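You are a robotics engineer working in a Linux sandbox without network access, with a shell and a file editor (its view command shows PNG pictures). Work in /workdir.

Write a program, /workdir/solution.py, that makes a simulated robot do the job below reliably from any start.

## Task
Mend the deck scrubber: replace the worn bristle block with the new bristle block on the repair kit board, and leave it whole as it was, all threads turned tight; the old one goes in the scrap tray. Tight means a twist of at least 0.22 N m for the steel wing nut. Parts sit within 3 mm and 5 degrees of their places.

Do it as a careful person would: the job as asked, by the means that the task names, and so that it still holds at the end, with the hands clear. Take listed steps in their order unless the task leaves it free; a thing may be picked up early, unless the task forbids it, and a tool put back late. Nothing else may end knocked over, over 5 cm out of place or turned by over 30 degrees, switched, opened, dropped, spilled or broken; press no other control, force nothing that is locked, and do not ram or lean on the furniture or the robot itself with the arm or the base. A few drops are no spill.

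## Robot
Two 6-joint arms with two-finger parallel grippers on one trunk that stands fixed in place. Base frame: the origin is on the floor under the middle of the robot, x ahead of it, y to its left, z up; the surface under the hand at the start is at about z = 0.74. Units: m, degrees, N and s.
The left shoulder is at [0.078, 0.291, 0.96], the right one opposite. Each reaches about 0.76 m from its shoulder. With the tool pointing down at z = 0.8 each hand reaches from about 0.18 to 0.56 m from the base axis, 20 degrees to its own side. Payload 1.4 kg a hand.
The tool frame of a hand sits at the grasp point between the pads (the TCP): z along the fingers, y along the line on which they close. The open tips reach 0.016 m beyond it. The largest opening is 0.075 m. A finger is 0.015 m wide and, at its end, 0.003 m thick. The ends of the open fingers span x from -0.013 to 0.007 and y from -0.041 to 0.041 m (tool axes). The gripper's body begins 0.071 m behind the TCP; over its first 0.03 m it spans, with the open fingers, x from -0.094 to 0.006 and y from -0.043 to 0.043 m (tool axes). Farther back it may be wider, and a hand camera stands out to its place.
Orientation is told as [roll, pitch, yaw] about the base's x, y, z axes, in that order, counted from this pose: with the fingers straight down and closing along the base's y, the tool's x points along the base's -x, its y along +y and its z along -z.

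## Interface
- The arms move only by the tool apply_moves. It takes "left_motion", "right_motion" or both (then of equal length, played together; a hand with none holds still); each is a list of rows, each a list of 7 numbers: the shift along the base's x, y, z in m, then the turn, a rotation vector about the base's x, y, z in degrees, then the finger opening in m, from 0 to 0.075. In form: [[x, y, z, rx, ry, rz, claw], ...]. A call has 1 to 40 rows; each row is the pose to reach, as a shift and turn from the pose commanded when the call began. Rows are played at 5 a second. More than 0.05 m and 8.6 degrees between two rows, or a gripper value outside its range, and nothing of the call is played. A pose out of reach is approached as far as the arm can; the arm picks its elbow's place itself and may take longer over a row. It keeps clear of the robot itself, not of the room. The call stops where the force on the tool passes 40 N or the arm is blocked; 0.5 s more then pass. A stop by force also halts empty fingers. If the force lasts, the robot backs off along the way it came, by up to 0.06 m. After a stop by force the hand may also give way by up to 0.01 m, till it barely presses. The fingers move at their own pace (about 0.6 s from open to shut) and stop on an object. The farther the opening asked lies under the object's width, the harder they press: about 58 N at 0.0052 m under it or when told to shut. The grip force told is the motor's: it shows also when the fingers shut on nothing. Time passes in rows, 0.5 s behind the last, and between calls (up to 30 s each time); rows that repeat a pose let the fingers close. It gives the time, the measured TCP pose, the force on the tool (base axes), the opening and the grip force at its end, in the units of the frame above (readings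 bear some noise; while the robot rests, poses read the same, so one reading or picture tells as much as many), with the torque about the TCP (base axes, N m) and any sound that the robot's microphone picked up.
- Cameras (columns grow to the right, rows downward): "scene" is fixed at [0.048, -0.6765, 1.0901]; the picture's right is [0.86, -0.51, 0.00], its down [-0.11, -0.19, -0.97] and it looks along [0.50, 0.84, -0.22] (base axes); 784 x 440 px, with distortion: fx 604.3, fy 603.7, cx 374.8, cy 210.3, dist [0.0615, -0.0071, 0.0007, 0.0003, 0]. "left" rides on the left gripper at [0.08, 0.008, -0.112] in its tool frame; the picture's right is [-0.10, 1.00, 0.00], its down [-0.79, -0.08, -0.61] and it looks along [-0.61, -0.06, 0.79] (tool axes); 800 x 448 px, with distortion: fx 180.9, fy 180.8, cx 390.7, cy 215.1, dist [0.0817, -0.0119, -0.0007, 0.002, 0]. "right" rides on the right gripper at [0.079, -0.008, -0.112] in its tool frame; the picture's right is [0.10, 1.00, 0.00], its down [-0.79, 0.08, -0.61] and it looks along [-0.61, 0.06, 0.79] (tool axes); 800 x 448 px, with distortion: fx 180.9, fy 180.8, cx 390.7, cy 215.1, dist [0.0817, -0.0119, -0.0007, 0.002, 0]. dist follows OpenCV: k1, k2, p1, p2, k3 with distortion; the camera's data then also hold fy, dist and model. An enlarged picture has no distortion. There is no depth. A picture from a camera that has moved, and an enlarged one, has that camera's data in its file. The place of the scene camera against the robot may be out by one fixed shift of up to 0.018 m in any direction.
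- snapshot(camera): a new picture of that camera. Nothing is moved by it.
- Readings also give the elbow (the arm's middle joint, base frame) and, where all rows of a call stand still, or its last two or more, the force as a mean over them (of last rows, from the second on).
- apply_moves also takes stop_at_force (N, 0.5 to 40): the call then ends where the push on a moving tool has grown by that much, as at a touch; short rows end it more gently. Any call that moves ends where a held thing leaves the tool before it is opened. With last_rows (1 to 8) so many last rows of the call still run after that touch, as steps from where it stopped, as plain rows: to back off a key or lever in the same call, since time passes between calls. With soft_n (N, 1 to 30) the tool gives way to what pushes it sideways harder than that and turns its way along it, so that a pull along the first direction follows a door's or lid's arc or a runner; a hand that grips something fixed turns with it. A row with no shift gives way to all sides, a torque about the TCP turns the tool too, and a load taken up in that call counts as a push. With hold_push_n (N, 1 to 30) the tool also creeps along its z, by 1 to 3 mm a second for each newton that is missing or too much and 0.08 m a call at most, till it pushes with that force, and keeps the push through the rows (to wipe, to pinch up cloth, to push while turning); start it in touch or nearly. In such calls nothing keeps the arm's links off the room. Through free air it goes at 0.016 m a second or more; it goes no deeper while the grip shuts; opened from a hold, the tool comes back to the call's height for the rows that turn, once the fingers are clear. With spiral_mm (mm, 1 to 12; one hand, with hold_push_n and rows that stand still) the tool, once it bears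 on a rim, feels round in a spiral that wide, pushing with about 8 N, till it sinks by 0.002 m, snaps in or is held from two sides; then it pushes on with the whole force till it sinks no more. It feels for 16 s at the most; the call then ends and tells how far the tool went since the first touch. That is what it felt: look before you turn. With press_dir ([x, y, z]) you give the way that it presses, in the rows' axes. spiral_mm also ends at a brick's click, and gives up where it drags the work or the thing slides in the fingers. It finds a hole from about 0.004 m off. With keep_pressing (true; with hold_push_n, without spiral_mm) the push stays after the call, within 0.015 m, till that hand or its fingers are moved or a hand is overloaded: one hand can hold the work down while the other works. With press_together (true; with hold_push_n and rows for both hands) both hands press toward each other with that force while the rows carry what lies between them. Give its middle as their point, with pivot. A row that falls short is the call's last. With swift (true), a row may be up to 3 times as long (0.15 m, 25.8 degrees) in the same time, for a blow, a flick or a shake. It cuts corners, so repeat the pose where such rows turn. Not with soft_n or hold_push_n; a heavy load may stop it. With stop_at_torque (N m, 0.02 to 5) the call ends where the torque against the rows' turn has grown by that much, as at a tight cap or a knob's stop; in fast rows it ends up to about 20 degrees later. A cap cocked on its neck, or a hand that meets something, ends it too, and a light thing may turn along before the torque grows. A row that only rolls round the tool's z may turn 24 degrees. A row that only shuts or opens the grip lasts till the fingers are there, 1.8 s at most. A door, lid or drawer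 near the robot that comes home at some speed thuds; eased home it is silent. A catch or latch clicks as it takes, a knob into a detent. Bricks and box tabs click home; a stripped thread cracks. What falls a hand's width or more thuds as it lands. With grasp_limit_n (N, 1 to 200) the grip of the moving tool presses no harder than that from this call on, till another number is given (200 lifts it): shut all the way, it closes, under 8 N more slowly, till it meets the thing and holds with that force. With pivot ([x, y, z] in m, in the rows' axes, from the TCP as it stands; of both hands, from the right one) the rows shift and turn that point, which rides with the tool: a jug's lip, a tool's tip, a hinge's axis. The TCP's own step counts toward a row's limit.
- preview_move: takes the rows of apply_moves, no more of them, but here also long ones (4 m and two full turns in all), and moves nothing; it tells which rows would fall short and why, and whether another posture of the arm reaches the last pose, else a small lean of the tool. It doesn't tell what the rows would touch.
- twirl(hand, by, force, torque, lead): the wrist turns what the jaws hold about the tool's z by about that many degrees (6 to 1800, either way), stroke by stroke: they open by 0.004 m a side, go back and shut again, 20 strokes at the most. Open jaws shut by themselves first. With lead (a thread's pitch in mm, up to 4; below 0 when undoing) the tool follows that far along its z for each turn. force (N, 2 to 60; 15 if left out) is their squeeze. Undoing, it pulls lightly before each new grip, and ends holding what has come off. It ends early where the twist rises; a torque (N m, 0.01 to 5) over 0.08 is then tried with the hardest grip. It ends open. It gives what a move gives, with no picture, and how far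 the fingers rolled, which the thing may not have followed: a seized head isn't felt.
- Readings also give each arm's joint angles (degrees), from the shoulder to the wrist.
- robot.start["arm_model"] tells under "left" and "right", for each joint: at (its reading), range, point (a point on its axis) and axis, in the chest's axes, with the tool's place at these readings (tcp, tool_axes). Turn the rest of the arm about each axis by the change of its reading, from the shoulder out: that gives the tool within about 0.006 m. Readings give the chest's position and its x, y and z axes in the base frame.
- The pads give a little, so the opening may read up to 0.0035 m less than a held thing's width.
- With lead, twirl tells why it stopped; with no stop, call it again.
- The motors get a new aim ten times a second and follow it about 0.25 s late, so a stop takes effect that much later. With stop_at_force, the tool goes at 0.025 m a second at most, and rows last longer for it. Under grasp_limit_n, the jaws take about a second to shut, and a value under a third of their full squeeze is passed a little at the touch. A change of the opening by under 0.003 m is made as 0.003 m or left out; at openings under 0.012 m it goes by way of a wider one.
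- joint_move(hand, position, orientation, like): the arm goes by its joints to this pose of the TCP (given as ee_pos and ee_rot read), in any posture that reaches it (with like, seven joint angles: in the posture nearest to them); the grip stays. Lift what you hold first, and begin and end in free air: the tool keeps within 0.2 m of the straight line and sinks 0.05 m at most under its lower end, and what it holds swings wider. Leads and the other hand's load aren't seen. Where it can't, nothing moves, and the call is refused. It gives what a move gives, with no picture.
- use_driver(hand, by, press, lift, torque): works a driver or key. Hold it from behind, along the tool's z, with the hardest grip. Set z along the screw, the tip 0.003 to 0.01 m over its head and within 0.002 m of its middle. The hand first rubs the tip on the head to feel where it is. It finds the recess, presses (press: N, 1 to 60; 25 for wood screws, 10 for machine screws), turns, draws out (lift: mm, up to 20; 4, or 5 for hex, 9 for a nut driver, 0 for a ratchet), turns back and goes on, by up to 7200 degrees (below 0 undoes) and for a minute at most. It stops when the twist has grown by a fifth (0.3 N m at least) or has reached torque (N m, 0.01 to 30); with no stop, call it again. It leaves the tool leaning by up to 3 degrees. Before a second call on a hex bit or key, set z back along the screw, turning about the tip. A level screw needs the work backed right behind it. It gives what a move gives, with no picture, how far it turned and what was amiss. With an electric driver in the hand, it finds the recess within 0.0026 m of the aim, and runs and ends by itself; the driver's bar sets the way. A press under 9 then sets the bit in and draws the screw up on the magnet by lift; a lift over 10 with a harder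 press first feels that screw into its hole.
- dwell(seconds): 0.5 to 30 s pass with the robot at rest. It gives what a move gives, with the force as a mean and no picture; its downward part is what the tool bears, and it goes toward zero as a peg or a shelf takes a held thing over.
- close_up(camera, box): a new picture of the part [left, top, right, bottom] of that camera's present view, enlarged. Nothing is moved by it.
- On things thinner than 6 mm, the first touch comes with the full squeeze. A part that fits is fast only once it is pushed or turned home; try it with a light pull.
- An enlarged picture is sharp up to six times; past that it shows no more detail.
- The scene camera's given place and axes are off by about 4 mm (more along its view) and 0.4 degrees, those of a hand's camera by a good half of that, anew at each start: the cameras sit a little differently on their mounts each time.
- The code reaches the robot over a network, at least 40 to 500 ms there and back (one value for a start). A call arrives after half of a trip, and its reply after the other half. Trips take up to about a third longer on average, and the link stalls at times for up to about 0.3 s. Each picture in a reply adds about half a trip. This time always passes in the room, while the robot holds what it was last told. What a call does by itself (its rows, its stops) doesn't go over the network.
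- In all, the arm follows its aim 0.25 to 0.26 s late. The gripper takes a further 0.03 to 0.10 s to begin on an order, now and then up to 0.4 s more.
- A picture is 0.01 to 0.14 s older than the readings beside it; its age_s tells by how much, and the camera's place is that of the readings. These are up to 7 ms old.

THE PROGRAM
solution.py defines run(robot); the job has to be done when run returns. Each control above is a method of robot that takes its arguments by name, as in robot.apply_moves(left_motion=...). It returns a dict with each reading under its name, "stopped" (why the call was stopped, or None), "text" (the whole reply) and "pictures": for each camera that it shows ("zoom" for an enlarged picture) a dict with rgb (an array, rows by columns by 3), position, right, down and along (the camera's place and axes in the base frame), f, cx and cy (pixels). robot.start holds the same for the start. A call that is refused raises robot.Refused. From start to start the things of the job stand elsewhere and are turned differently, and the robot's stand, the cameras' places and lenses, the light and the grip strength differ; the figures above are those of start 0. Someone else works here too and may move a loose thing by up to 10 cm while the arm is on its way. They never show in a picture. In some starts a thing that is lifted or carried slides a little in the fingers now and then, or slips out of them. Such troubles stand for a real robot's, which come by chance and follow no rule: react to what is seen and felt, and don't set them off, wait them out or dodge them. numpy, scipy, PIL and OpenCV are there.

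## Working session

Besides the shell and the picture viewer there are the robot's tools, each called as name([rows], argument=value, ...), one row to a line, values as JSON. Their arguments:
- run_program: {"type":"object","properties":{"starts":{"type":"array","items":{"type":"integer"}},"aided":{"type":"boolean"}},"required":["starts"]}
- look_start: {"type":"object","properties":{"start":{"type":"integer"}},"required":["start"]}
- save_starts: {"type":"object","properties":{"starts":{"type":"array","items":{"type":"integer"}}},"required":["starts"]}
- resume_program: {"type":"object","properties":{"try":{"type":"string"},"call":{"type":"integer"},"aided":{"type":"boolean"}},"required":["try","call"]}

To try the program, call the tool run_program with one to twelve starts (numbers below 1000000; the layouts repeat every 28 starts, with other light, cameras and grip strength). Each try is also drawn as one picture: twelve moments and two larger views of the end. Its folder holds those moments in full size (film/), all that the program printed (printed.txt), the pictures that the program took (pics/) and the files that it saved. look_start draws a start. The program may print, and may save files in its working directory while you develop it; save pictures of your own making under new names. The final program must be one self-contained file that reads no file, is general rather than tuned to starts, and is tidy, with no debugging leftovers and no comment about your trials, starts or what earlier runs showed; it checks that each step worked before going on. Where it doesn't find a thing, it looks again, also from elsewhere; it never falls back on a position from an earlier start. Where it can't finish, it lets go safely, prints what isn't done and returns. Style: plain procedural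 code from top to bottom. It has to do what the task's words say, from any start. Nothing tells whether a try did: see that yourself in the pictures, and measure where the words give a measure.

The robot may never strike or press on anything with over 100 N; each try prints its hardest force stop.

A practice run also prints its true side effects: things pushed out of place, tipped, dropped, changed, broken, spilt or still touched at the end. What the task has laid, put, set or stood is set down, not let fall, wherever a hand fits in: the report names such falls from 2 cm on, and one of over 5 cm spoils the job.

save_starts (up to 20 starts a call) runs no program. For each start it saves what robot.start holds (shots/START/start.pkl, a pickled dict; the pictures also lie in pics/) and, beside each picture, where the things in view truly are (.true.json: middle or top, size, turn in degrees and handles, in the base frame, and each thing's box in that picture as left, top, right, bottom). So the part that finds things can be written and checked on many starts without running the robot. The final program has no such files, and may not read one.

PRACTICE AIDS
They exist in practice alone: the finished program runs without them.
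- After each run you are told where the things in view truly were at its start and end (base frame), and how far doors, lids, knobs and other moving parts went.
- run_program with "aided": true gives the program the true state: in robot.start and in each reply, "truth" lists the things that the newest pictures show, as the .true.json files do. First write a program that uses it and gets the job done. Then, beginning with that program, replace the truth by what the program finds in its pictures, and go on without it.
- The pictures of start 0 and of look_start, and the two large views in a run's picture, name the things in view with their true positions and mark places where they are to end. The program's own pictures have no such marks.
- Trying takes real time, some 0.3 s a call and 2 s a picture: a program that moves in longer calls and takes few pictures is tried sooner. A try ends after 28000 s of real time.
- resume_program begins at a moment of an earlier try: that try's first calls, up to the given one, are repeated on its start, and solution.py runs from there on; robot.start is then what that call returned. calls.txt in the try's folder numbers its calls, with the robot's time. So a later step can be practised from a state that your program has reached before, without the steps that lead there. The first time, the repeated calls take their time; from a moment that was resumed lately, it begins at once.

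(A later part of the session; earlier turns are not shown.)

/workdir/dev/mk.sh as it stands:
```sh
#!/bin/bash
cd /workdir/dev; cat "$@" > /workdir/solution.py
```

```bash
        show(hand, 'push %d' % x)  # DBG
    look(hand)
    take(hand, block, hand.held, HELD_SPREAD, WORK_VIEW)
    hand.load = None
    jaws(hand, 41, grasp_limit_n=200)
    move(hand, raised(true_pose(hand), 60))
    T, score = see(hand, look(hand), block, around(block.pose, 2), (4, 1, 1, 1, 1, 1))
    if score < 0.35 or np.linalg.norm(T[:3, 3] - in_slot(job, SEATED_X)[:3, 3]) > 2:
        raise Trouble('the new block is not home')
    block.pose, block.fixed = in_slot(job, SEATED_X), True


def fit_new_block(job):
    hand = job.right
    find_new_block(job)
    block = job.parts['new block']
    for _ in range(4):
        spot = pick_new_block(job)
        lift = raised(hand.goal, 24 - block.pose[2, 3])
        if spot is None:
            travel(hand, lift, holding(hand, place(CLEAR_X, -195, 24)), step=20)
            return slide_block_in(job)
        travel(hand, lift, holding(hand, raised(spot, 24)), step=20)
        descend(hand, holding(hand, raised(spot, -2)))
        show(hand, 'staged')  # DBG
        block.pose = spot
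        release(hand, min(75, hand.width + 14), 60)
    raise Trouble('the new block cannot be turned to face the slot')


EOF
cat > f9_run.py <<'EOF'
# ---------------------------------------------------------------- the job

def get_ready(job):
    """Find the scrubber with both hands, and the slot with the worn block."""
    new_part(job, 'board', BOARD, place())
    new_part(job, 'holder', HOLDER, place(), True)
    new_part(job, 'clamp bar', BAR, place(z=BAR_SEAT), True)
    new_part(job, 'wing nut', NUT, place(z=NUT_SEAT))
    new_part(job, 'scrap tray', TRAY, place(29, 235))
    for slot in SLOTS:
        new_part(job, slot, NEW_BLOCK, place(SEATED_X, slot, PLATE_TOP), True)
    shares = np.zeros(len(SLOTS))
    for hand in job.hands:
        park(hand)
    for hand in job.hands:
        jaws(hand, 75)
        calibrate(hand)
        view = find_holder(hand)
        shares += [brass(view, slot) for slot in SLOTS]
        park(hand)
    note('brass', shares)  # DBG
    job.slot = SLOTS[shares.argmin()]
    new_part(job, 'worn block', WORN_BLOCK, job.parts.pop(job.slot).pose, True)
    job.nut_level, job.nut_angle, job.turned = NUT_SEAT, -90, 0
    job.nut_hand = choose_nut_hand(job)
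    note('nut hand', job.nut_hand.name, job.nut_lean)  # DBG


def take_nut_off(job):
    unscrew(job)
    checkpoint(job, 'unscrewed')  # DBG
    lay_nut_aside(job)


def run(robot):
    job = SimpleNamespace(robot=robot, reply=robot.start, parts={})
    job = resumed(robot) or job  # DBG
    if 'left' not in vars(job):  # DBG
     job.left, job.right = job.hands = new_hand(job, 'left', 1), new_hand(job, 'right', -1)
     job.robot = Counting(robot); job.next = 0  # DBG
    steps = [(get_ready, None), (unscrew, 'nut_hand'), (lay_nut_aside, 'nut_hand'), (take_bar_off, 'left'), (scrap_worn_block, 'left'), (fit_new_block, 'right'),
             (put_bar_back, 'left'), (put_nut_on, 'nut_hand'), (tighten, 'nut_hand')]
    try:
        for step, name in steps[job.next:]:
            note('=====', step.__name__, job.reply['time'])  # DBG
            for hand in job.hands:
                if name and hand is not getattr(job, name):
                    park(hand)
            step(job)
            job.next += 1; checkpoint(job, step.__name__)  # DBG
        for hand in job.hands:
            park(hand)
    except Trouble as trouble:
        note('TROUBLE', trouble)  # DBG
        print('Not done:', trouble)
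    finally:
        dump()  # DBG


EOF
python3 - <<'EOF'
b=open('b_model.py').read()
b=b.replace("NUT_SEAT = BAR_SEAT + BAR_THICK","NUT_SEAT, BOARD_LEVEL = BAR_SEAT + BAR_THICK, 749.0")
open('b_model.py','w').write(b)
e=open('e_find.py').read()
e=e.replace("riders=loose + [(BOARD, np.eye(4))])","riders=loose)").replace("""        frame = fit(view, fixed + BOARD, frame, fingers, (20, 12, 7), riders=loose)[0]""","""        frame = fit(view, fixed + BOARD, frame, fingers, (20, 12, 7), riders=[item for item in loose if item[0] is not hand.job.parts['board'].shape])[0]""")
open('e_find.py','w').write(e)
f=open('f3_blocks.py').read()
f=f.replace("SimpleNamespace(pose=spot) if False else block","block")
open('f3_blocks.py','w').write(f)
EOF
cat > x_dbg.py <<'EOF'
import pickle
np.set_printoptions(precision=2, suppress=True, linewidth=170)
LOG = []; RAW = []; CALLS = [0]; RESUME = None
NOTES = open('notes.txt', 'w') if 'glob' not in dir() else None
def note(*a):
    print(*[(round(float(v), 2) if isinstance(v, (float, np.floating)) else v) for v in a], file=NOTES, flush=True)
def record(hand, view, tag='', over={}, score=None):
    job = hand.job
    if 'png' not in view: view['png'] = cv2.imencode('.jpg', view['rgb'], [cv2.IMWRITE_JPEG_QUALITY, 97, cv2.IMWRITE_JPEG_SAMPLING_FACTOR, cv2.IMWRITE_JPEG_SAMPLING_FACTOR_444])[1]
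    parts = {k: (over.get(k, true_pose(hand) @ hand.held if p is hand.load else p.pose).copy(), p.fixed) for k, p in job.parts.items()}
    LOG.append(dict(tag=tag, hand=hand.name, png=view['png'], view={k: view[k] for k in ('f', 'cx', 'cy', 'frame', 'position', 'right', 'down', 'along') if k in view}, mount=hand.mount, w=opening(hand),
                    score=view.get('score', 0) if score is None else score, parts=parts, t=job.reply['time'], load=hand.load and hand.load.name, call=CALLS[0]))
    print('      #%d c%d t%.0f' % (len(LOG) - 1, CALLS[0], job.reply['time']), file=NOTES, flush=True)
def raw(hand):
    r = hand.job.reply
    RAW.append(dict(hand=hand.name, call=CALLS[0], cmd=hand.command.copy(), r={k: v for k, v in r.items() if k not in ('pictures', 'truth')}))
    if r.get('sound') or r['stopped'] and 'torque' not in r['stopped']: note('EVENT', CALLS[0], r['time'], r.get('sound'), r['stopped'])
def dump():
    pickle.dump(RAW, open('raw.pkl', 'wb')); pickle.dump(LOG, open('log.pkl', 'wb'))
def scene_shot(job, P, w, tag):
    if not hasattr(job, 'sc'): job.sc = {k: v for k, v in job.robot.snapshot(camera='scene')['pictures']['scene'].items() if k != 'rgb'}
    c = carry(inverse(camera_pose(job.sc)) @ holder_frame(job.left), P); u, v = project(job.sc, c); k = job.sc['f'] * w / c[2] / 2
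    r = job.robot.close_up(camera='scene', box=[int(x) for x in (max(0, u - k), max(0, v - k * .56), min(784, u + k), min(440, v + k * .56))])
    job.n = getattr(job, 'n', 0) + 1
    cv2.imwrite(f's{job.n:03d}_{tag}.png', r['pictures']['zoom']['rgb'][..., ::-1]); return r
def show(hand, tag=''):
    r = hand.job.reply; n = hand.name; R = holder_frame(hand)[:3, :3]
    note(tag, 't', r['time'], 'tip', carry(true_pose(hand), FINGERTIP), 'yaw', wrap(heading(true_pose(hand)) + 180), 'lag', R.T @ difference(read_pose(hand), hand.command)[:3], 'F', R.T @ r[n + '_ft_force'], 'w', opening(hand), r[n + '_finger_force'], r['stopped'] or '', r.get('sound') or '')
class Counting:
    def __init__(self, robot): self.r = robot; self.Refused = robot.Refused; self.start = robot.start
    def __getattr__(self, name):
        def call(**k):
            CALLS[0] += 1
            return getattr(self.r, name)(**k)
        return call
def checkpoint(job, tag):
    robot, reply = job.robot, job.reply; job.robot = None; job.reply = {k: v for k, v in reply.items() if k != 'pictures'}
    pickle.dump((job, CALLS[0]), open(f'cp_{tag}.pkl', 'wb')); job.robot, job.reply = robot, reply
    note('CHECKPOINT', tag, 'call', CALLS[0], 't', reply['time'])
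def resumed(robot):
    if not RESUME: return None
    job, CALLS[0] = pickle.load(open(f'/workdir/runs/{RESUME[0]}/cp_{RESUME[1]}.pkl', 'rb')); job.robot = Counting(robot)
    note('restored', job.reply['time'], robot.start['time']); return job
def tru(job, name, cam='scene'):
    r = job.robot.snapshot(camera=cam)
    return [(carry(inverse(holder_frame(job.left)), np.array(t['centre']) * 1000), t['yaw'], t.get('tilt')) for t in r['truth'] if t['name'] == name]
EOF
cat > mk.sh <<'EOF'
#!/bin/bash
# mk.sh [run tag] [extra files]
cd /workdir/dev/s; cat a_math.py b_model.py c_vision.py d_arm.py e_find.py f[0-9]_*.py x_dbg.py > /workdir/solution.py
if [ -n "$1" ] && [ ! -f "$1" ]; then echo "RESUME = ('$1', '$2')" >> /workdir/solution.py; grep "CHECKPOINT $2 " /workdir/runs/$1/notes.txt; shift; shift; fi
for f in "$@"; do cat $f >> /workdir/solution.py; done
python3 -m py_compile /workdir/solution.py
EOF
cat > pre.py <<'EOF'
import glob, sys, time, json
for f in ['a_math.py','b_model.py','c_vision.py','d_arm.py','e_find.py']+sorted(glob.glob('/workdir/dev/s/f[0-9]_*.py'))+['x_dbg.py']:
    exec(open(f if f[0]=='/' else '/workdir/dev/s/'+f).read())
def load(run): return pickle.load(open(glob.glob(f'/workdir/runs/{run}/log.pkl')[0],'rb'))
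def view_of(e):
    v=dict(e['view']); v['rgb']=cv2.imdecode(e['png'],1); return v
def shape_of(k): return {'holder':HOLDER,'board':BOARD,'clamp bar':BAR,'wing nut':NUT,'worn block':WORN_BLOCK,'scrap tray':TRAY}.get(k,NEW_BLOCK)
def scene_of(e,frame=None,without=None):
    frame=e['view']['frame'] if frame is None else frame
    return [(shape_of(k),frame@p[0]) for k,p in e['parts'].items() if k!=without]+[(finger_shape(e['w'],1.5),e['mount'])]
def draw(view, scene, scale=1):
    im = cv2.resize(view['rgb'][..., ::-1], None, fx=scale, fy=scale, interpolation=cv2.INTER_CUBIC)
    for i, (shape, T) in enumerate(scene):
        if shape is TRAY: shape=[solid(b.points) for b in shape]
        if not any(b.edges for b in shape): continue
        P, _ = outline(view, shape, T, scene[:i] + scene[i + 1:], gap=3)
        col = [(0, 255, 0), (255, 255, 0), (255, 0, 255), (0, 255, 255)][i % 4]
        for u, v in (project(view, carry(T, P)) + 0.5) * scale - 0.5:
            im[int(round(v)):int(round(v)) + scale, int(round(u)):int(round(u)) + scale] = col
    return im
def sheet(ims,cols,out='/tmp/m.png',width=None):
    ims=list(ims); width=width or ims[0].shape[1]; h=int(ims[0].shape[0]*width/ims[0].shape[1])
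    ims=[cv2.resize(i,(width,h),interpolation=cv2.INTER_AREA) for i in ims]
    while len(ims)%cols: ims.append(np.zeros_like(ims[0]))
    cv2.imwrite(out,np.vstack([np.hstack(ims[i:i+cols]) for i in range(0,len(ims),cols)]))
def label(im,t):
    im=np.ascontiguousarray(im); cv2.putText(im,str(t),(3,16),0,0.55,(0,0,0),3); cv2.putText(im,str(t),(3,16),0,0.55,(0,255,255),1); return im
EOF
cat > ov.py <<'EOF'
exec(open('/workdir/dev/s/pre.py').read())
log=load(sys.argv[1]); idx=[int(i) for i in sys.argv[2:]]
sheet([label(draw(view_of(log[i]),scene_of(log[i])),f"{i} {log[i]['hand']} {log[i]['tag']} t={log[i]['t']} {log[i]['score']:.2f}") for i in idx],min(2,len(idx)))
EOF
./mk.sh
```

```text
(no output)
```

run_program(starts=[0])

```text
start 0: the program ran to its end; ended at 621 s after 374 calls; force stops 0; side effects: ds worn is still touched; picture: runs/031_start0/film.png
truly, at the start (base frame, m): bristle block middle [0.51, 0.134, 0.787], turned -90.0 degrees; bristle block middle [0.51, 0.078, 0.787], turned -90.0 degrees; bristle block middle [0.542, -0.215, 0.775], turned 134.0 degrees; bristle block middle [0.51, -0.034, 0.787], turned -90.0 degrees; clamp bar middle [0.476, 0.05, 0.772], turned -90.0 degrees; steel wing nut middle [0.476, 0.05, 0.788], turned -90.0 degrees; worn bristle block middle [0.51, 0.022, 0.778], turned -90.0 degrees; scrap top [0.505, 0.285, 0.753], turned -90.0 degrees; scrubber holder middle [0.497, 0.05, 0.769], turned -90.0 degrees; repair kit board middle [0.49, 0.05, 0.747], turned -90.0 degrees; scrap tray middle [0.505, 0.285, 0.763], turned -90.0 degrees
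truly, at the end (base frame, m): bristle block middle [0.509, 0.133, 0.787], turned -90.0 degrees; bristle block middle [0.509, 0.077, 0.787], turned -91.0 degrees; bristle block middle [0.543, -0.216, 0.775], turned 134.0 degrees; bristle block middle [0.509, -0.035, 0.787], turned -90.0 degrees; clamp bar middle [0.401, 0.049, 0.754], turned -89.0 degrees; steel wing nut middle [0.452, 0.109, 0.771], turned 90.0 degrees; worn bristle block middle [0.452, 0.021, 0.778], turned -90.0 degrees; scrap top [0.505, 0.285, 0.753], turned -90.0 degrees; scrubber holder middle [0.497, 0.049, 0.769], turned -90.0 degrees; repair kit board middle [0.49, 0.049, 0.747], turned -90.0 degrees; scrap tray middle [0.505, 0.285, 0.763], turned -90.0 degrees; blue work t-shirt middle [0.457, -0.553, 0.784], its own corners (two of the hem, then the upper outer ends) [[0.466, -0.647, 0.743], [0.439, -0.543, 0.742], [0.586, -0.634, 0.752], [0.398, -0.622, 0.741]], the middle of its top edge [0.49, -0.443, 0.745], 12% lying open
Not done: the worn block does not slide out
```

```bash
cd /workdir/runs/031_start0; grep -v '^      #\|^look\|^see wing\|descend' notes.txt | cut -c1-260 | head -70; echo; tail -12 notes.txt | cut -c1-200
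```

```text
===== get_ready 0.0
mount left [-3.19 -1.32  1.59  0.16  0.01 -0.14] 0.32
holder left [473.  46. 749.] -2.0 0.41
mount right [ 1.06  0.28 -1.29 -0.12  0.01  0.09] 0.31
holder right [483.  46. 749.] -4.0 0.45
brass [2. 0. 2. 2.]
nut hand left 7
CHECKPOINT get_ready call 14 t 23.2
===== unscrew 23.2
stroke wing_grip from -89.33 turned 0.67 level 28.82 t 37.5 -57:-58/-0.10/2.6
stroke hub_grip from -57.64 turned 32.36 level 29.03 t 76.0 -54:-55/-0.09/15.4 -51:-52/-0.12/15.4 -48:-49/-0.10/15.4 -45:-46/-0.14/15.4 -42:-44/-0.26/15.4 -39:-42/-0.38/15.4 -36:-39/-0.31/15.4 -33:-35/-0.36/15.4 -30:-32/-0.24/15.4 -27:-30/-0.24/15.4 -24:-27/-0
stroke wing_grip from 0.88 turned 90.88 level 29.13 t 97.7 40:40/-0.16/2.6 41:42/-0.33/2.9 44:43/-0.48/2.9 47:45/-0.63/3.2 50:48/-0.66/3.5 53:51/-0.69/3.8 56:54/-0.68/4.5
stroke wing_grip from 36.56 turned 126.56 level 28.94 t 112.3 82:81/-0.09/2.6
stroke wing_grip from -97.88 turned 172.12 level 29.34 t 128.8 -57:-58/-0.09/2.6
stroke hub_grip from -57.44 turned 212.56 level 29.49 t 168.4 -54:-55/-0.09/15.4 -51:-52/-0.11/15.4 -48:-49/-0.11/15.4 -45:-46/-0.16/15.4 -42:-44/-0.27/15.4 -39:-41/-0.33/15.4 -36:-38/-0.26/15.4 -33:-35/-0.34/15.4 -30:-33/-0.27/15.4 -27:-29/-0.27/15.4 -24:-26/
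stroke wing_grip from 5.59 turned 275.59 level 29.61 t 183.3 82:81/-0.07/2.6
stroke wing_grip from -97.23 turned 352.77 level 30.21 t 199.8 -57:-58/-0.09/2.6
stroke hub_grip from -57.85 turned 392.15 level 30.41 t 238.9 -54:-56/-0.08/15.4 -51:-53/-0.12/15.4 -48:-49/-0.14/15.4 -45:-47/-0.11/15.4 -42:-44/-0.23/15.4 -39:-42/-0.24/15.4 -36:-39/-0.27/15.4 -33:-35/-0.13/15.4 -30:-32/-0.08/15.4 -27:-29/-0.11/15.4 -24:-26/
stroke wing_grip from 19.13 turned 469.13 level 30.49 t 252.7 82:82/-0.11/2.6
stroke wing_grip from -97.02 turned 532.98 level 30.94 t 269.2 -57:-58/-0.05/2.6
stroke hub_grip from -57.78 turned 572.22 level 31.01 t 307.7 -54:-56/-0.09/15.4 -51:-53/-0.12/15.4 -48:-50/-0.10/15.4 -45:-47/-0.14/15.4 -42:-44/-0.13/15.4 -39:-41/-0.11/15.4 -36:-37/-0.02/15.4 -33:-35/-0.07/15.4 -30:-31/-0.10/15.4 -27:-29/-0.10/15.4 -24:-26/
stroke wing_grip from 26.59 turned 656.59 level 31.14 t 324.3 82:81/-0.07/2.6
stroke wing_grip from -97.14 turned 712.86 level 31.58 t 346.1 82:81/-0.07/2.6
stroke wing_grip from -97.61 turned 892.39 level 32.43 t 368.1 82:81/-0.02/2.6
stroke wing_grip from -97.97 turned 1072.03 level 33.16 t 389.9 82:81/-0.06/2.6
stroke wing_grip from -99.29 turned 1250.71 level 33.89 t 411.8 82:81/-0.09/2.6
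stroke wing_grip from -98.87 turned 1431.13 level 34.65 t 433.9 82:81/-0.08/2.6
stroke wing_grip from -98.94 turned 1611.06 level 35.33 t 455.9 82:81/-0.09/2.6
stroke wing_grip from -98.72 turned 1791.28 level 35.5 t 478.1 82:81/-0.07/2.9
stroke wing_grip from -98.61 turned 1971.39 level 35.5 t 499.9 82:81/-0.05/2.6
stroke wing_grip from -98.0 turned 2152.0 level 35.5 t 522.0 82:81/-0.06/2.6
CHECKPOINT unscrew call 316 t 525.4
===== lay_nut_aside 525.4
   held wing nut [-0.08  1.63  0.77 -1.    0.3   0.22]
   held wing nut [ 0.09 -0.22 -0.17 -0.36 -0.26 -0.09]
CHECKPOINT lay_nut_aside call 332 t 550.6
===== take_bar_off 550.6
see clamp bar [-43.86 -11.81   8.48  -2.36 -14.66  24.39] 0.87
see clamp bar [-44.27 -11.53   9.74  -2.21 -13.6   24.41] 0.88
see clamp bar [-44.05  -7.02  13.31  -2.93  -3.24  22.75] 0.81
   held clamp bar [ 0.6   4.21  1.75  1.42 -2.39 -0.68]
see clamp bar [-44.51  -9.05  23.76  -3.33  -2.36  23.34] 0.82
   held clamp bar [-0.39 -1.84 -2.23 -0.3   0.74  0.49]
CHECKPOINT take_bar_off call 359 t 596.1
===== scrap_worn_block 596.1
tray [ 25. 235.   0.   0.   0.   0.] 0.86
worn t 612.8 tip [ 43.23 -26.8   26.81] yaw 0.03 lag [-0.96  0.49 -1.09] F [ 1.46 -1.35  0.8 ] w 32.6 16.1  
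pull t 614.6 tip [ 28.99 -28.38  26.82] yaw -0.27 lag [-6.11  3.29 -1.1 ] F [ 4.51 -2.75  1.  ] w 32.6 16.1  
pull t 616.3 tip [  7.93 -28.15  27.31] yaw -0.27 lag [-5.07  3.06 -1.63] F [ 5.49 -3.58  0.7 ] w 32.6 15.6  
pull t 618.5 tip [-16.95 -27.52  27.19] yaw -0.17 lag [-5.26  2.43 -1.51] F [ 5.49 -3.48  0.9 ] w 32.6 16.5  
see worn block [-21.9  -27.57   9.64  -0.7   -2.49   0.13] 0.5
   held worn block [-1.1   1.14 -1.04 -0.57 -0.21 -0.01]
TROUBLE the worn block does not slide out

      #71 c365 t606
   descend [-0.35 -0.56 -1.02]
worn t 612.8 tip [ 43.23 -26.8   26.81] yaw 0.03 lag [-0.96  0.49 -1.09] F [ 1.46 -1.35  0.8 ] w 32.6 16.1  
pull t 614.6 tip [ 28.99 -28.38  26.82] yaw -0.27 lag [-6.11  3.29 -1.1 ] F [ 4.51 -2.75  1.  ] w 32.6 16.1  
pull t 616.3 tip [  7.93 -28.15  27.31] yaw -0.27 lag [-5.07  3.06 -1.63] F [ 5.49 -3.58  0.7 ] w 32.6 15.6  
pull t 618.5 tip [-16.95 -27.52  27.19] yaw -0.17 lag [-5.26  2.43 -1.51] F [ 5.49 -3.48  0.9 ] w 32.6 16.5  
look left [ 4.48 -0.04 -1.38  0.06 -1.37  0.33] [0.51 0.55 0.29] 692
      #72 c373 t620
see worn block [-21.9  -27.57   9.64  -0.7   -2.49   0.13] 0.5
      #73 c374 t620
   held worn block [-1.1   1.14 -1.04 -0.57 -0.21 -0.01]
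TROUBLE the worn block does not slide out
```

```bash
cd /workdir/dev/s; wc -l *.py; cat mk.sh; cat a_math.py b_model.py
```

```text
  136 a_math.py
   70 b_model.py
  198 c_vision.py
  183 d_arm.py
  131 e_find.py
  180 f1_nut.py
  147 f2_bar.py
  186 f3_blocks.py
   59 f9_run.py
    3 ov.py
   27 pre.py
   20 t1.py
    9 t2.py
   46 x_dbg.py
 1395 total
#!/bin/bash
# mk.sh [run tag] [extra files]
cd /workdir/dev/s; cat a_math.py b_model.py c_vision.py d_arm.py e_find.py f[0-9]_*.py x_dbg.py > /workdir/solution.py
if [ -n "$1" ] && [ ! -f "$1" ]; then echo "RESUME = ('$1', '$2')" >> /workdir/solution.py; grep "CHECKPOINT $2 " /workdir/runs/$1/notes.txt; shift; shift; fi
for f in "$@"; do cat $f >> /workdir/solution.py; done
python3 -m py_compile /workdir/solution.py
from types import SimpleNamespace

import cv2
import numpy as np
from scipy.spatial import ConvexHull
from scipy.spatial.transform import Rotation


class Trouble(Exception):
    """A step did not work."""


# ---------------------------------------------------------------- poses

DOWN = np.diag([-1.0, 1.0, -1.0])
FINGERTIP, TIP_CORNER = (0, 0, 16), (6.3, 0, 16)


def rotation(vector):
    return Rotation.from_rotvec(vector, degrees=True).as_matrix()


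def rotation_vector(matrix):
    return Rotation.from_matrix(matrix).as_rotvec(degrees=True)


def pose(matrix=np.eye(3), point=(0, 0, 0)):
    result = np.eye(4)
    result[:3, :3], result[:3, 3] = matrix, point
    return result


def inverse(T):
    return pose(T[:3, :3].T, -T[:3, :3].T @ T[:3, 3])


def carry(T, points):
    return np.asarray(points, float) @ T[:3, :3].T + T[:3, 3]


def place(x=0, y=0, z=0, yaw=0):
    return pose(rotation([0, 0, yaw]), (x, y, z))


def raised(T, height):
    return place(z=height) @ T


def twist(six):
    return pose(rotation(six[3:]), six[:3])


def untwist(T):
    return np.r_[T[:3, 3], rotation_vector(T[:3, :3])]


def difference(A, B):
    """Shift and turn that lead from pose A to pose B, in the outer frame."""
    return np.r_[B[:3, 3] - A[:3, 3], rotation_vector(B[:3, :3] @ A[:3, :3].T)]


def moved(T, six):
    return pose(rotation(six[3:]) @ T[:3, :3], T[:3, 3] + six[:3])


def heading(T):
    return np.degrees(np.arctan2(T[1, 0], T[0, 0]))


def wrap(angle, period=360):
    return (angle + period / 2) % period - period / 2


def square(matrix):
    u, _, vt = np.linalg.svd(matrix)
    return u @ vt


def tool(point, yaw=0, lean=0, roll=0, at=FINGERTIP):
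    """Tool pose with its point `at` on `point`; the fingers' fins face `yaw` and the tips lead by `lean`."""
    R = rotation([0, 0, yaw]) @ rotation([roll, 0, 0]) @ rotation([0, -lean, 0]) @ DOWN
    return pose(R, np.asarray(point, float) - R @ at)


def attitude(T):
    """A tool pose as fingertip, tilt and yaw, which can be blended."""
    x, y, z, w = Rotation.from_matrix(T[:3, :3] @ DOWN).as_quat()
    yaw = wrap(2 * np.degrees(np.arctan2(z, w)))
    return np.r_[carry(T, FINGERTIP), rotation_vector(rotation([0, 0, -yaw]) @ T[:3, :3] @ DOWN)[:2], yaw]


def from_attitude(six):
    R = rotation([0, 0, six[5]]) @ rotation([*six[3:5], 0]) @ DOWN
    return pose(R, six[:3] - R @ FINGERTIP)


# ---------------------------------------------------------------- arm kinematics

JOINTS = [0, 1, 3, 4, 5, 6]


def arm_model(start, name):
    model = start['arm_model'][name]
    chest = pose(square(np.array(start['chest axes']).T), np.array(start['chest position']) * 1000)
    axes = np.array(model['axis'])[JOINTS] @ chest[:3, :3].T
    return SimpleNamespace(
        rest=np.array(model['at'])[JOINTS], limits=np.array(model['range'])[JOINTS],
        points=carry(chest, np.array(model['point'])[JOINTS] * 1000), axes=axes / np.linalg.norm(axes, axis=1)[:, None],
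        tool=chest @ pose(square(np.array(model['tool_axes']).T), np.array(model['tcp']) * 1000))


def forward(arm, angles):
    """Tool pose at these joint angles, and its change per degree of each joint."""
    T, axes, points = np.eye(4), [], []
    for R, axis, point in zip(rotation(arm.axes * (angles - arm.rest)[:, None]), arm.axes, arm.points):
        axes.append(T[:3, :3] @ axis)
        points.append(carry(T, point))
        T = T @ pose(R, point - R @ point)
    T = T @ arm.tool
    return T, np.vstack([np.radians(np.cross(axes, T[:3, 3] - points)).T, np.transpose(axes)])


def backward(arm, goal, angles, limits):
    """Joint angles within the limits for a tool pose, and by how much they miss it."""
    weight = np.array([1, 1, 1, 3, 3, 3])
    for _ in range(40):
        T, J = forward(arm, angles)
        miss = difference(T, goal) * weight
        if np.linalg.norm(miss) < 0.01:
            break
        J = J * weight[:, None]
        step = np.linalg.solve(J.T @ J + 0.003 * np.eye(6), J.T @ miss)
        angles = np.clip(angles + step * min(1, 20 / np.abs(step).max()), *limits.T)
    return angles, np.linalg.norm(miss)


# ---------------------------------------------------------------- shapes, as lists of convex solids

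def solid(points, colour='', edges=True):
    points = np.asarray(points, float)
    hull = ConvexHull(points)
    normals = hull.equations[:, :3]
    found = [(*np.delete(corners, k), i, j) for i, corners in enumerate(hull.simplices)
             for k, j in enumerate(hull.neighbors[i]) if j > i and normals[i] @ normals[j] < 0.99999]
    a, b, i, j = np.transpose(found)
    return SimpleNamespace(
        points=points, planes=np.unique(hull.equations.round(5) + 0.0, axis=0), colour=colour, edges=edges,
        a=points[a], b=points[b], left=normals[i], right=normals[j], sharp=(normals[i] * normals[j]).sum(1) < 0.85)


def prism(outline, bottom, top, colour='', edges=True):
    return solid([(x, y, z) for z in (bottom, top) for x, y in outline], colour, edges)


def cuboid(x0, x1, y0, y1, bottom, top, colour='', edges=True):
    return prism([(x0, y0), (x1, y0), (x1, y1), (x0, y1)], bottom, top, colour, edges)


def post(y, rings, colour=''):
    turns = np.arange(20) * np.pi / 10
    return solid([(r * np.cos(t), y + r * np.sin(t), z) for r, z in rings for t in turns], colour)


def mirrored(half, y=0):
    return [(x, y + side * width) for x, width in half for side in (-1, 1)]


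def block_shape(colour, bristles, height):
    """Origin under the middle of the flange; x points to the end that goes in first."""
    tufts = [(x, y, z) for z, half in ((23.85, [(-19, 15.5), (38, 15.5)]), (height, [(-20.5, 17.5), (39.5, 17.5)]))
             for x, y in mirrored(half)]
    return [prism(mirrored([(-40, 21.5), (37, 21.5), (40, 18.5)]), 0, 5.6, colour),
            cuboid(-20.2, 38.9, -16.45, 16.45, 5.6, 23.85, colour), solid(tufts, bristles, False)]


def finger_shape(opening, margin=0.0):
    """Both fingers in the tool frame: their ends alone, or with a margin the whole gripper as a screen."""
    end = [(6.3, 0.33, 15.6), (6.3, 1.4, 16.1), (6.3, 3, 15.6), (-5.7, 0.33, 15.6), (-5.7, 3, 15.6),
           (6.5, 2.1, -10), (6.5, 7.4, -10), (-32, 2.1, -10), (-32, 4.1, -10)]
    root = end[5:] + [(7, 4, -71), (7, 23, -55), (-95, 4, -71), (-75, 21, -55)]
    pad = np.array([(x, y, z) for x in (-1, 1) for y in (-1, 1) for z in (-1, 1)]) * margin
    pieces = [(np.array(piece)[:, None] + pad).reshape(-1, 3) for piece in ([end, root] if margin else [end])]
    return [solid((piece + (0, opening / 2, 0)) * (1, side, 1), 'dark', not margin) for piece in pieces for side in (-1, 1)]


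PLATE_TOP, BAR_SEAT, BAR_THICK, STUD_TOP, PIN_Y = 11.8, 17.5, 10.95, 39.5, 113.0
SLOTS, SEATED_X, TRAY_FLOOR, TABLE_TOP = (-84, -28, 28, 84), 34.0, 4.0, -9.0
NUT_SEAT, BOARD_LEVEL = BAR_SEAT + BAR_THICK, 749.0

HOLDER = [cuboid(-35.9, 77.8, -122, 122, 0, PLATE_TOP), cuboid(74, 78.7, -122, 122, PLATE_TOP, 21.5),
          post(0, [(4, PLATE_TOP), (4, STUD_TOP - 1.5), (2.8, STUD_TOP)])]
HOLDER += [post(y, [(3, PLATE_TOP), (3, 31.6), (1.9, 33.7)]) for y in (-PIN_Y, PIN_Y)]
HOLDER += [prism(mirrored(half, y), bottom, top) for y in (-112, -56, 0, 56, 112) for half, bottom, top in (
    ([(21.1, 7.6), (25, 9.7), (74, 9.7)], 18.7, 21.45), ([(14.1, 2.8), (18.3, 5.8), (74, 5.8)], PLATE_TOP, 18.7))]
BOARD = [cuboid(-91.1, 118.2, -310, 310, -9, 0, 'wood')]
BOARD += [cuboid(x, x + a, side * 123.65 + side * b, side * 131.2, 0, 5.9) for side in (-1, 1)
          for x, a, b in ((-45, 7.55, -23.85), (-45, 31.4, 0), (87.85, -7.55, -23.85), (87.85, -31.4, 0))]
BAR = [cuboid(-11, 11, -122, 122, 0, BAR_THICK, 'red')]
BAR += [post(y, [(r, BAR_THICK), (r, BAR_THICK + 0.02)], 'dark') for y, r in ((-PIN_Y, 4.5), (0, 5.2), (PIN_Y, 4.5))]
TRAY = [cuboid(-75, 75, -60, 60, 0, 28, 'orange', False)]
NUT = [post(0, [(8.5, 0), (8.5, 10.5)])]
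NUT += [solid([(x, side * r, z) for x in (-1.9, 1.9) for r, z in ((7.5, 2.5), (7.5, 10.5), (12.7, 20.3), (17.5, 20.5), (19.5, 18), (18.2, 7))])
        for side in (-1, 1)]
NEW_BLOCK, WORN_BLOCK = block_shape('blue', 'gold', 53.5), block_shape('grey', 'black', 35.5)
```

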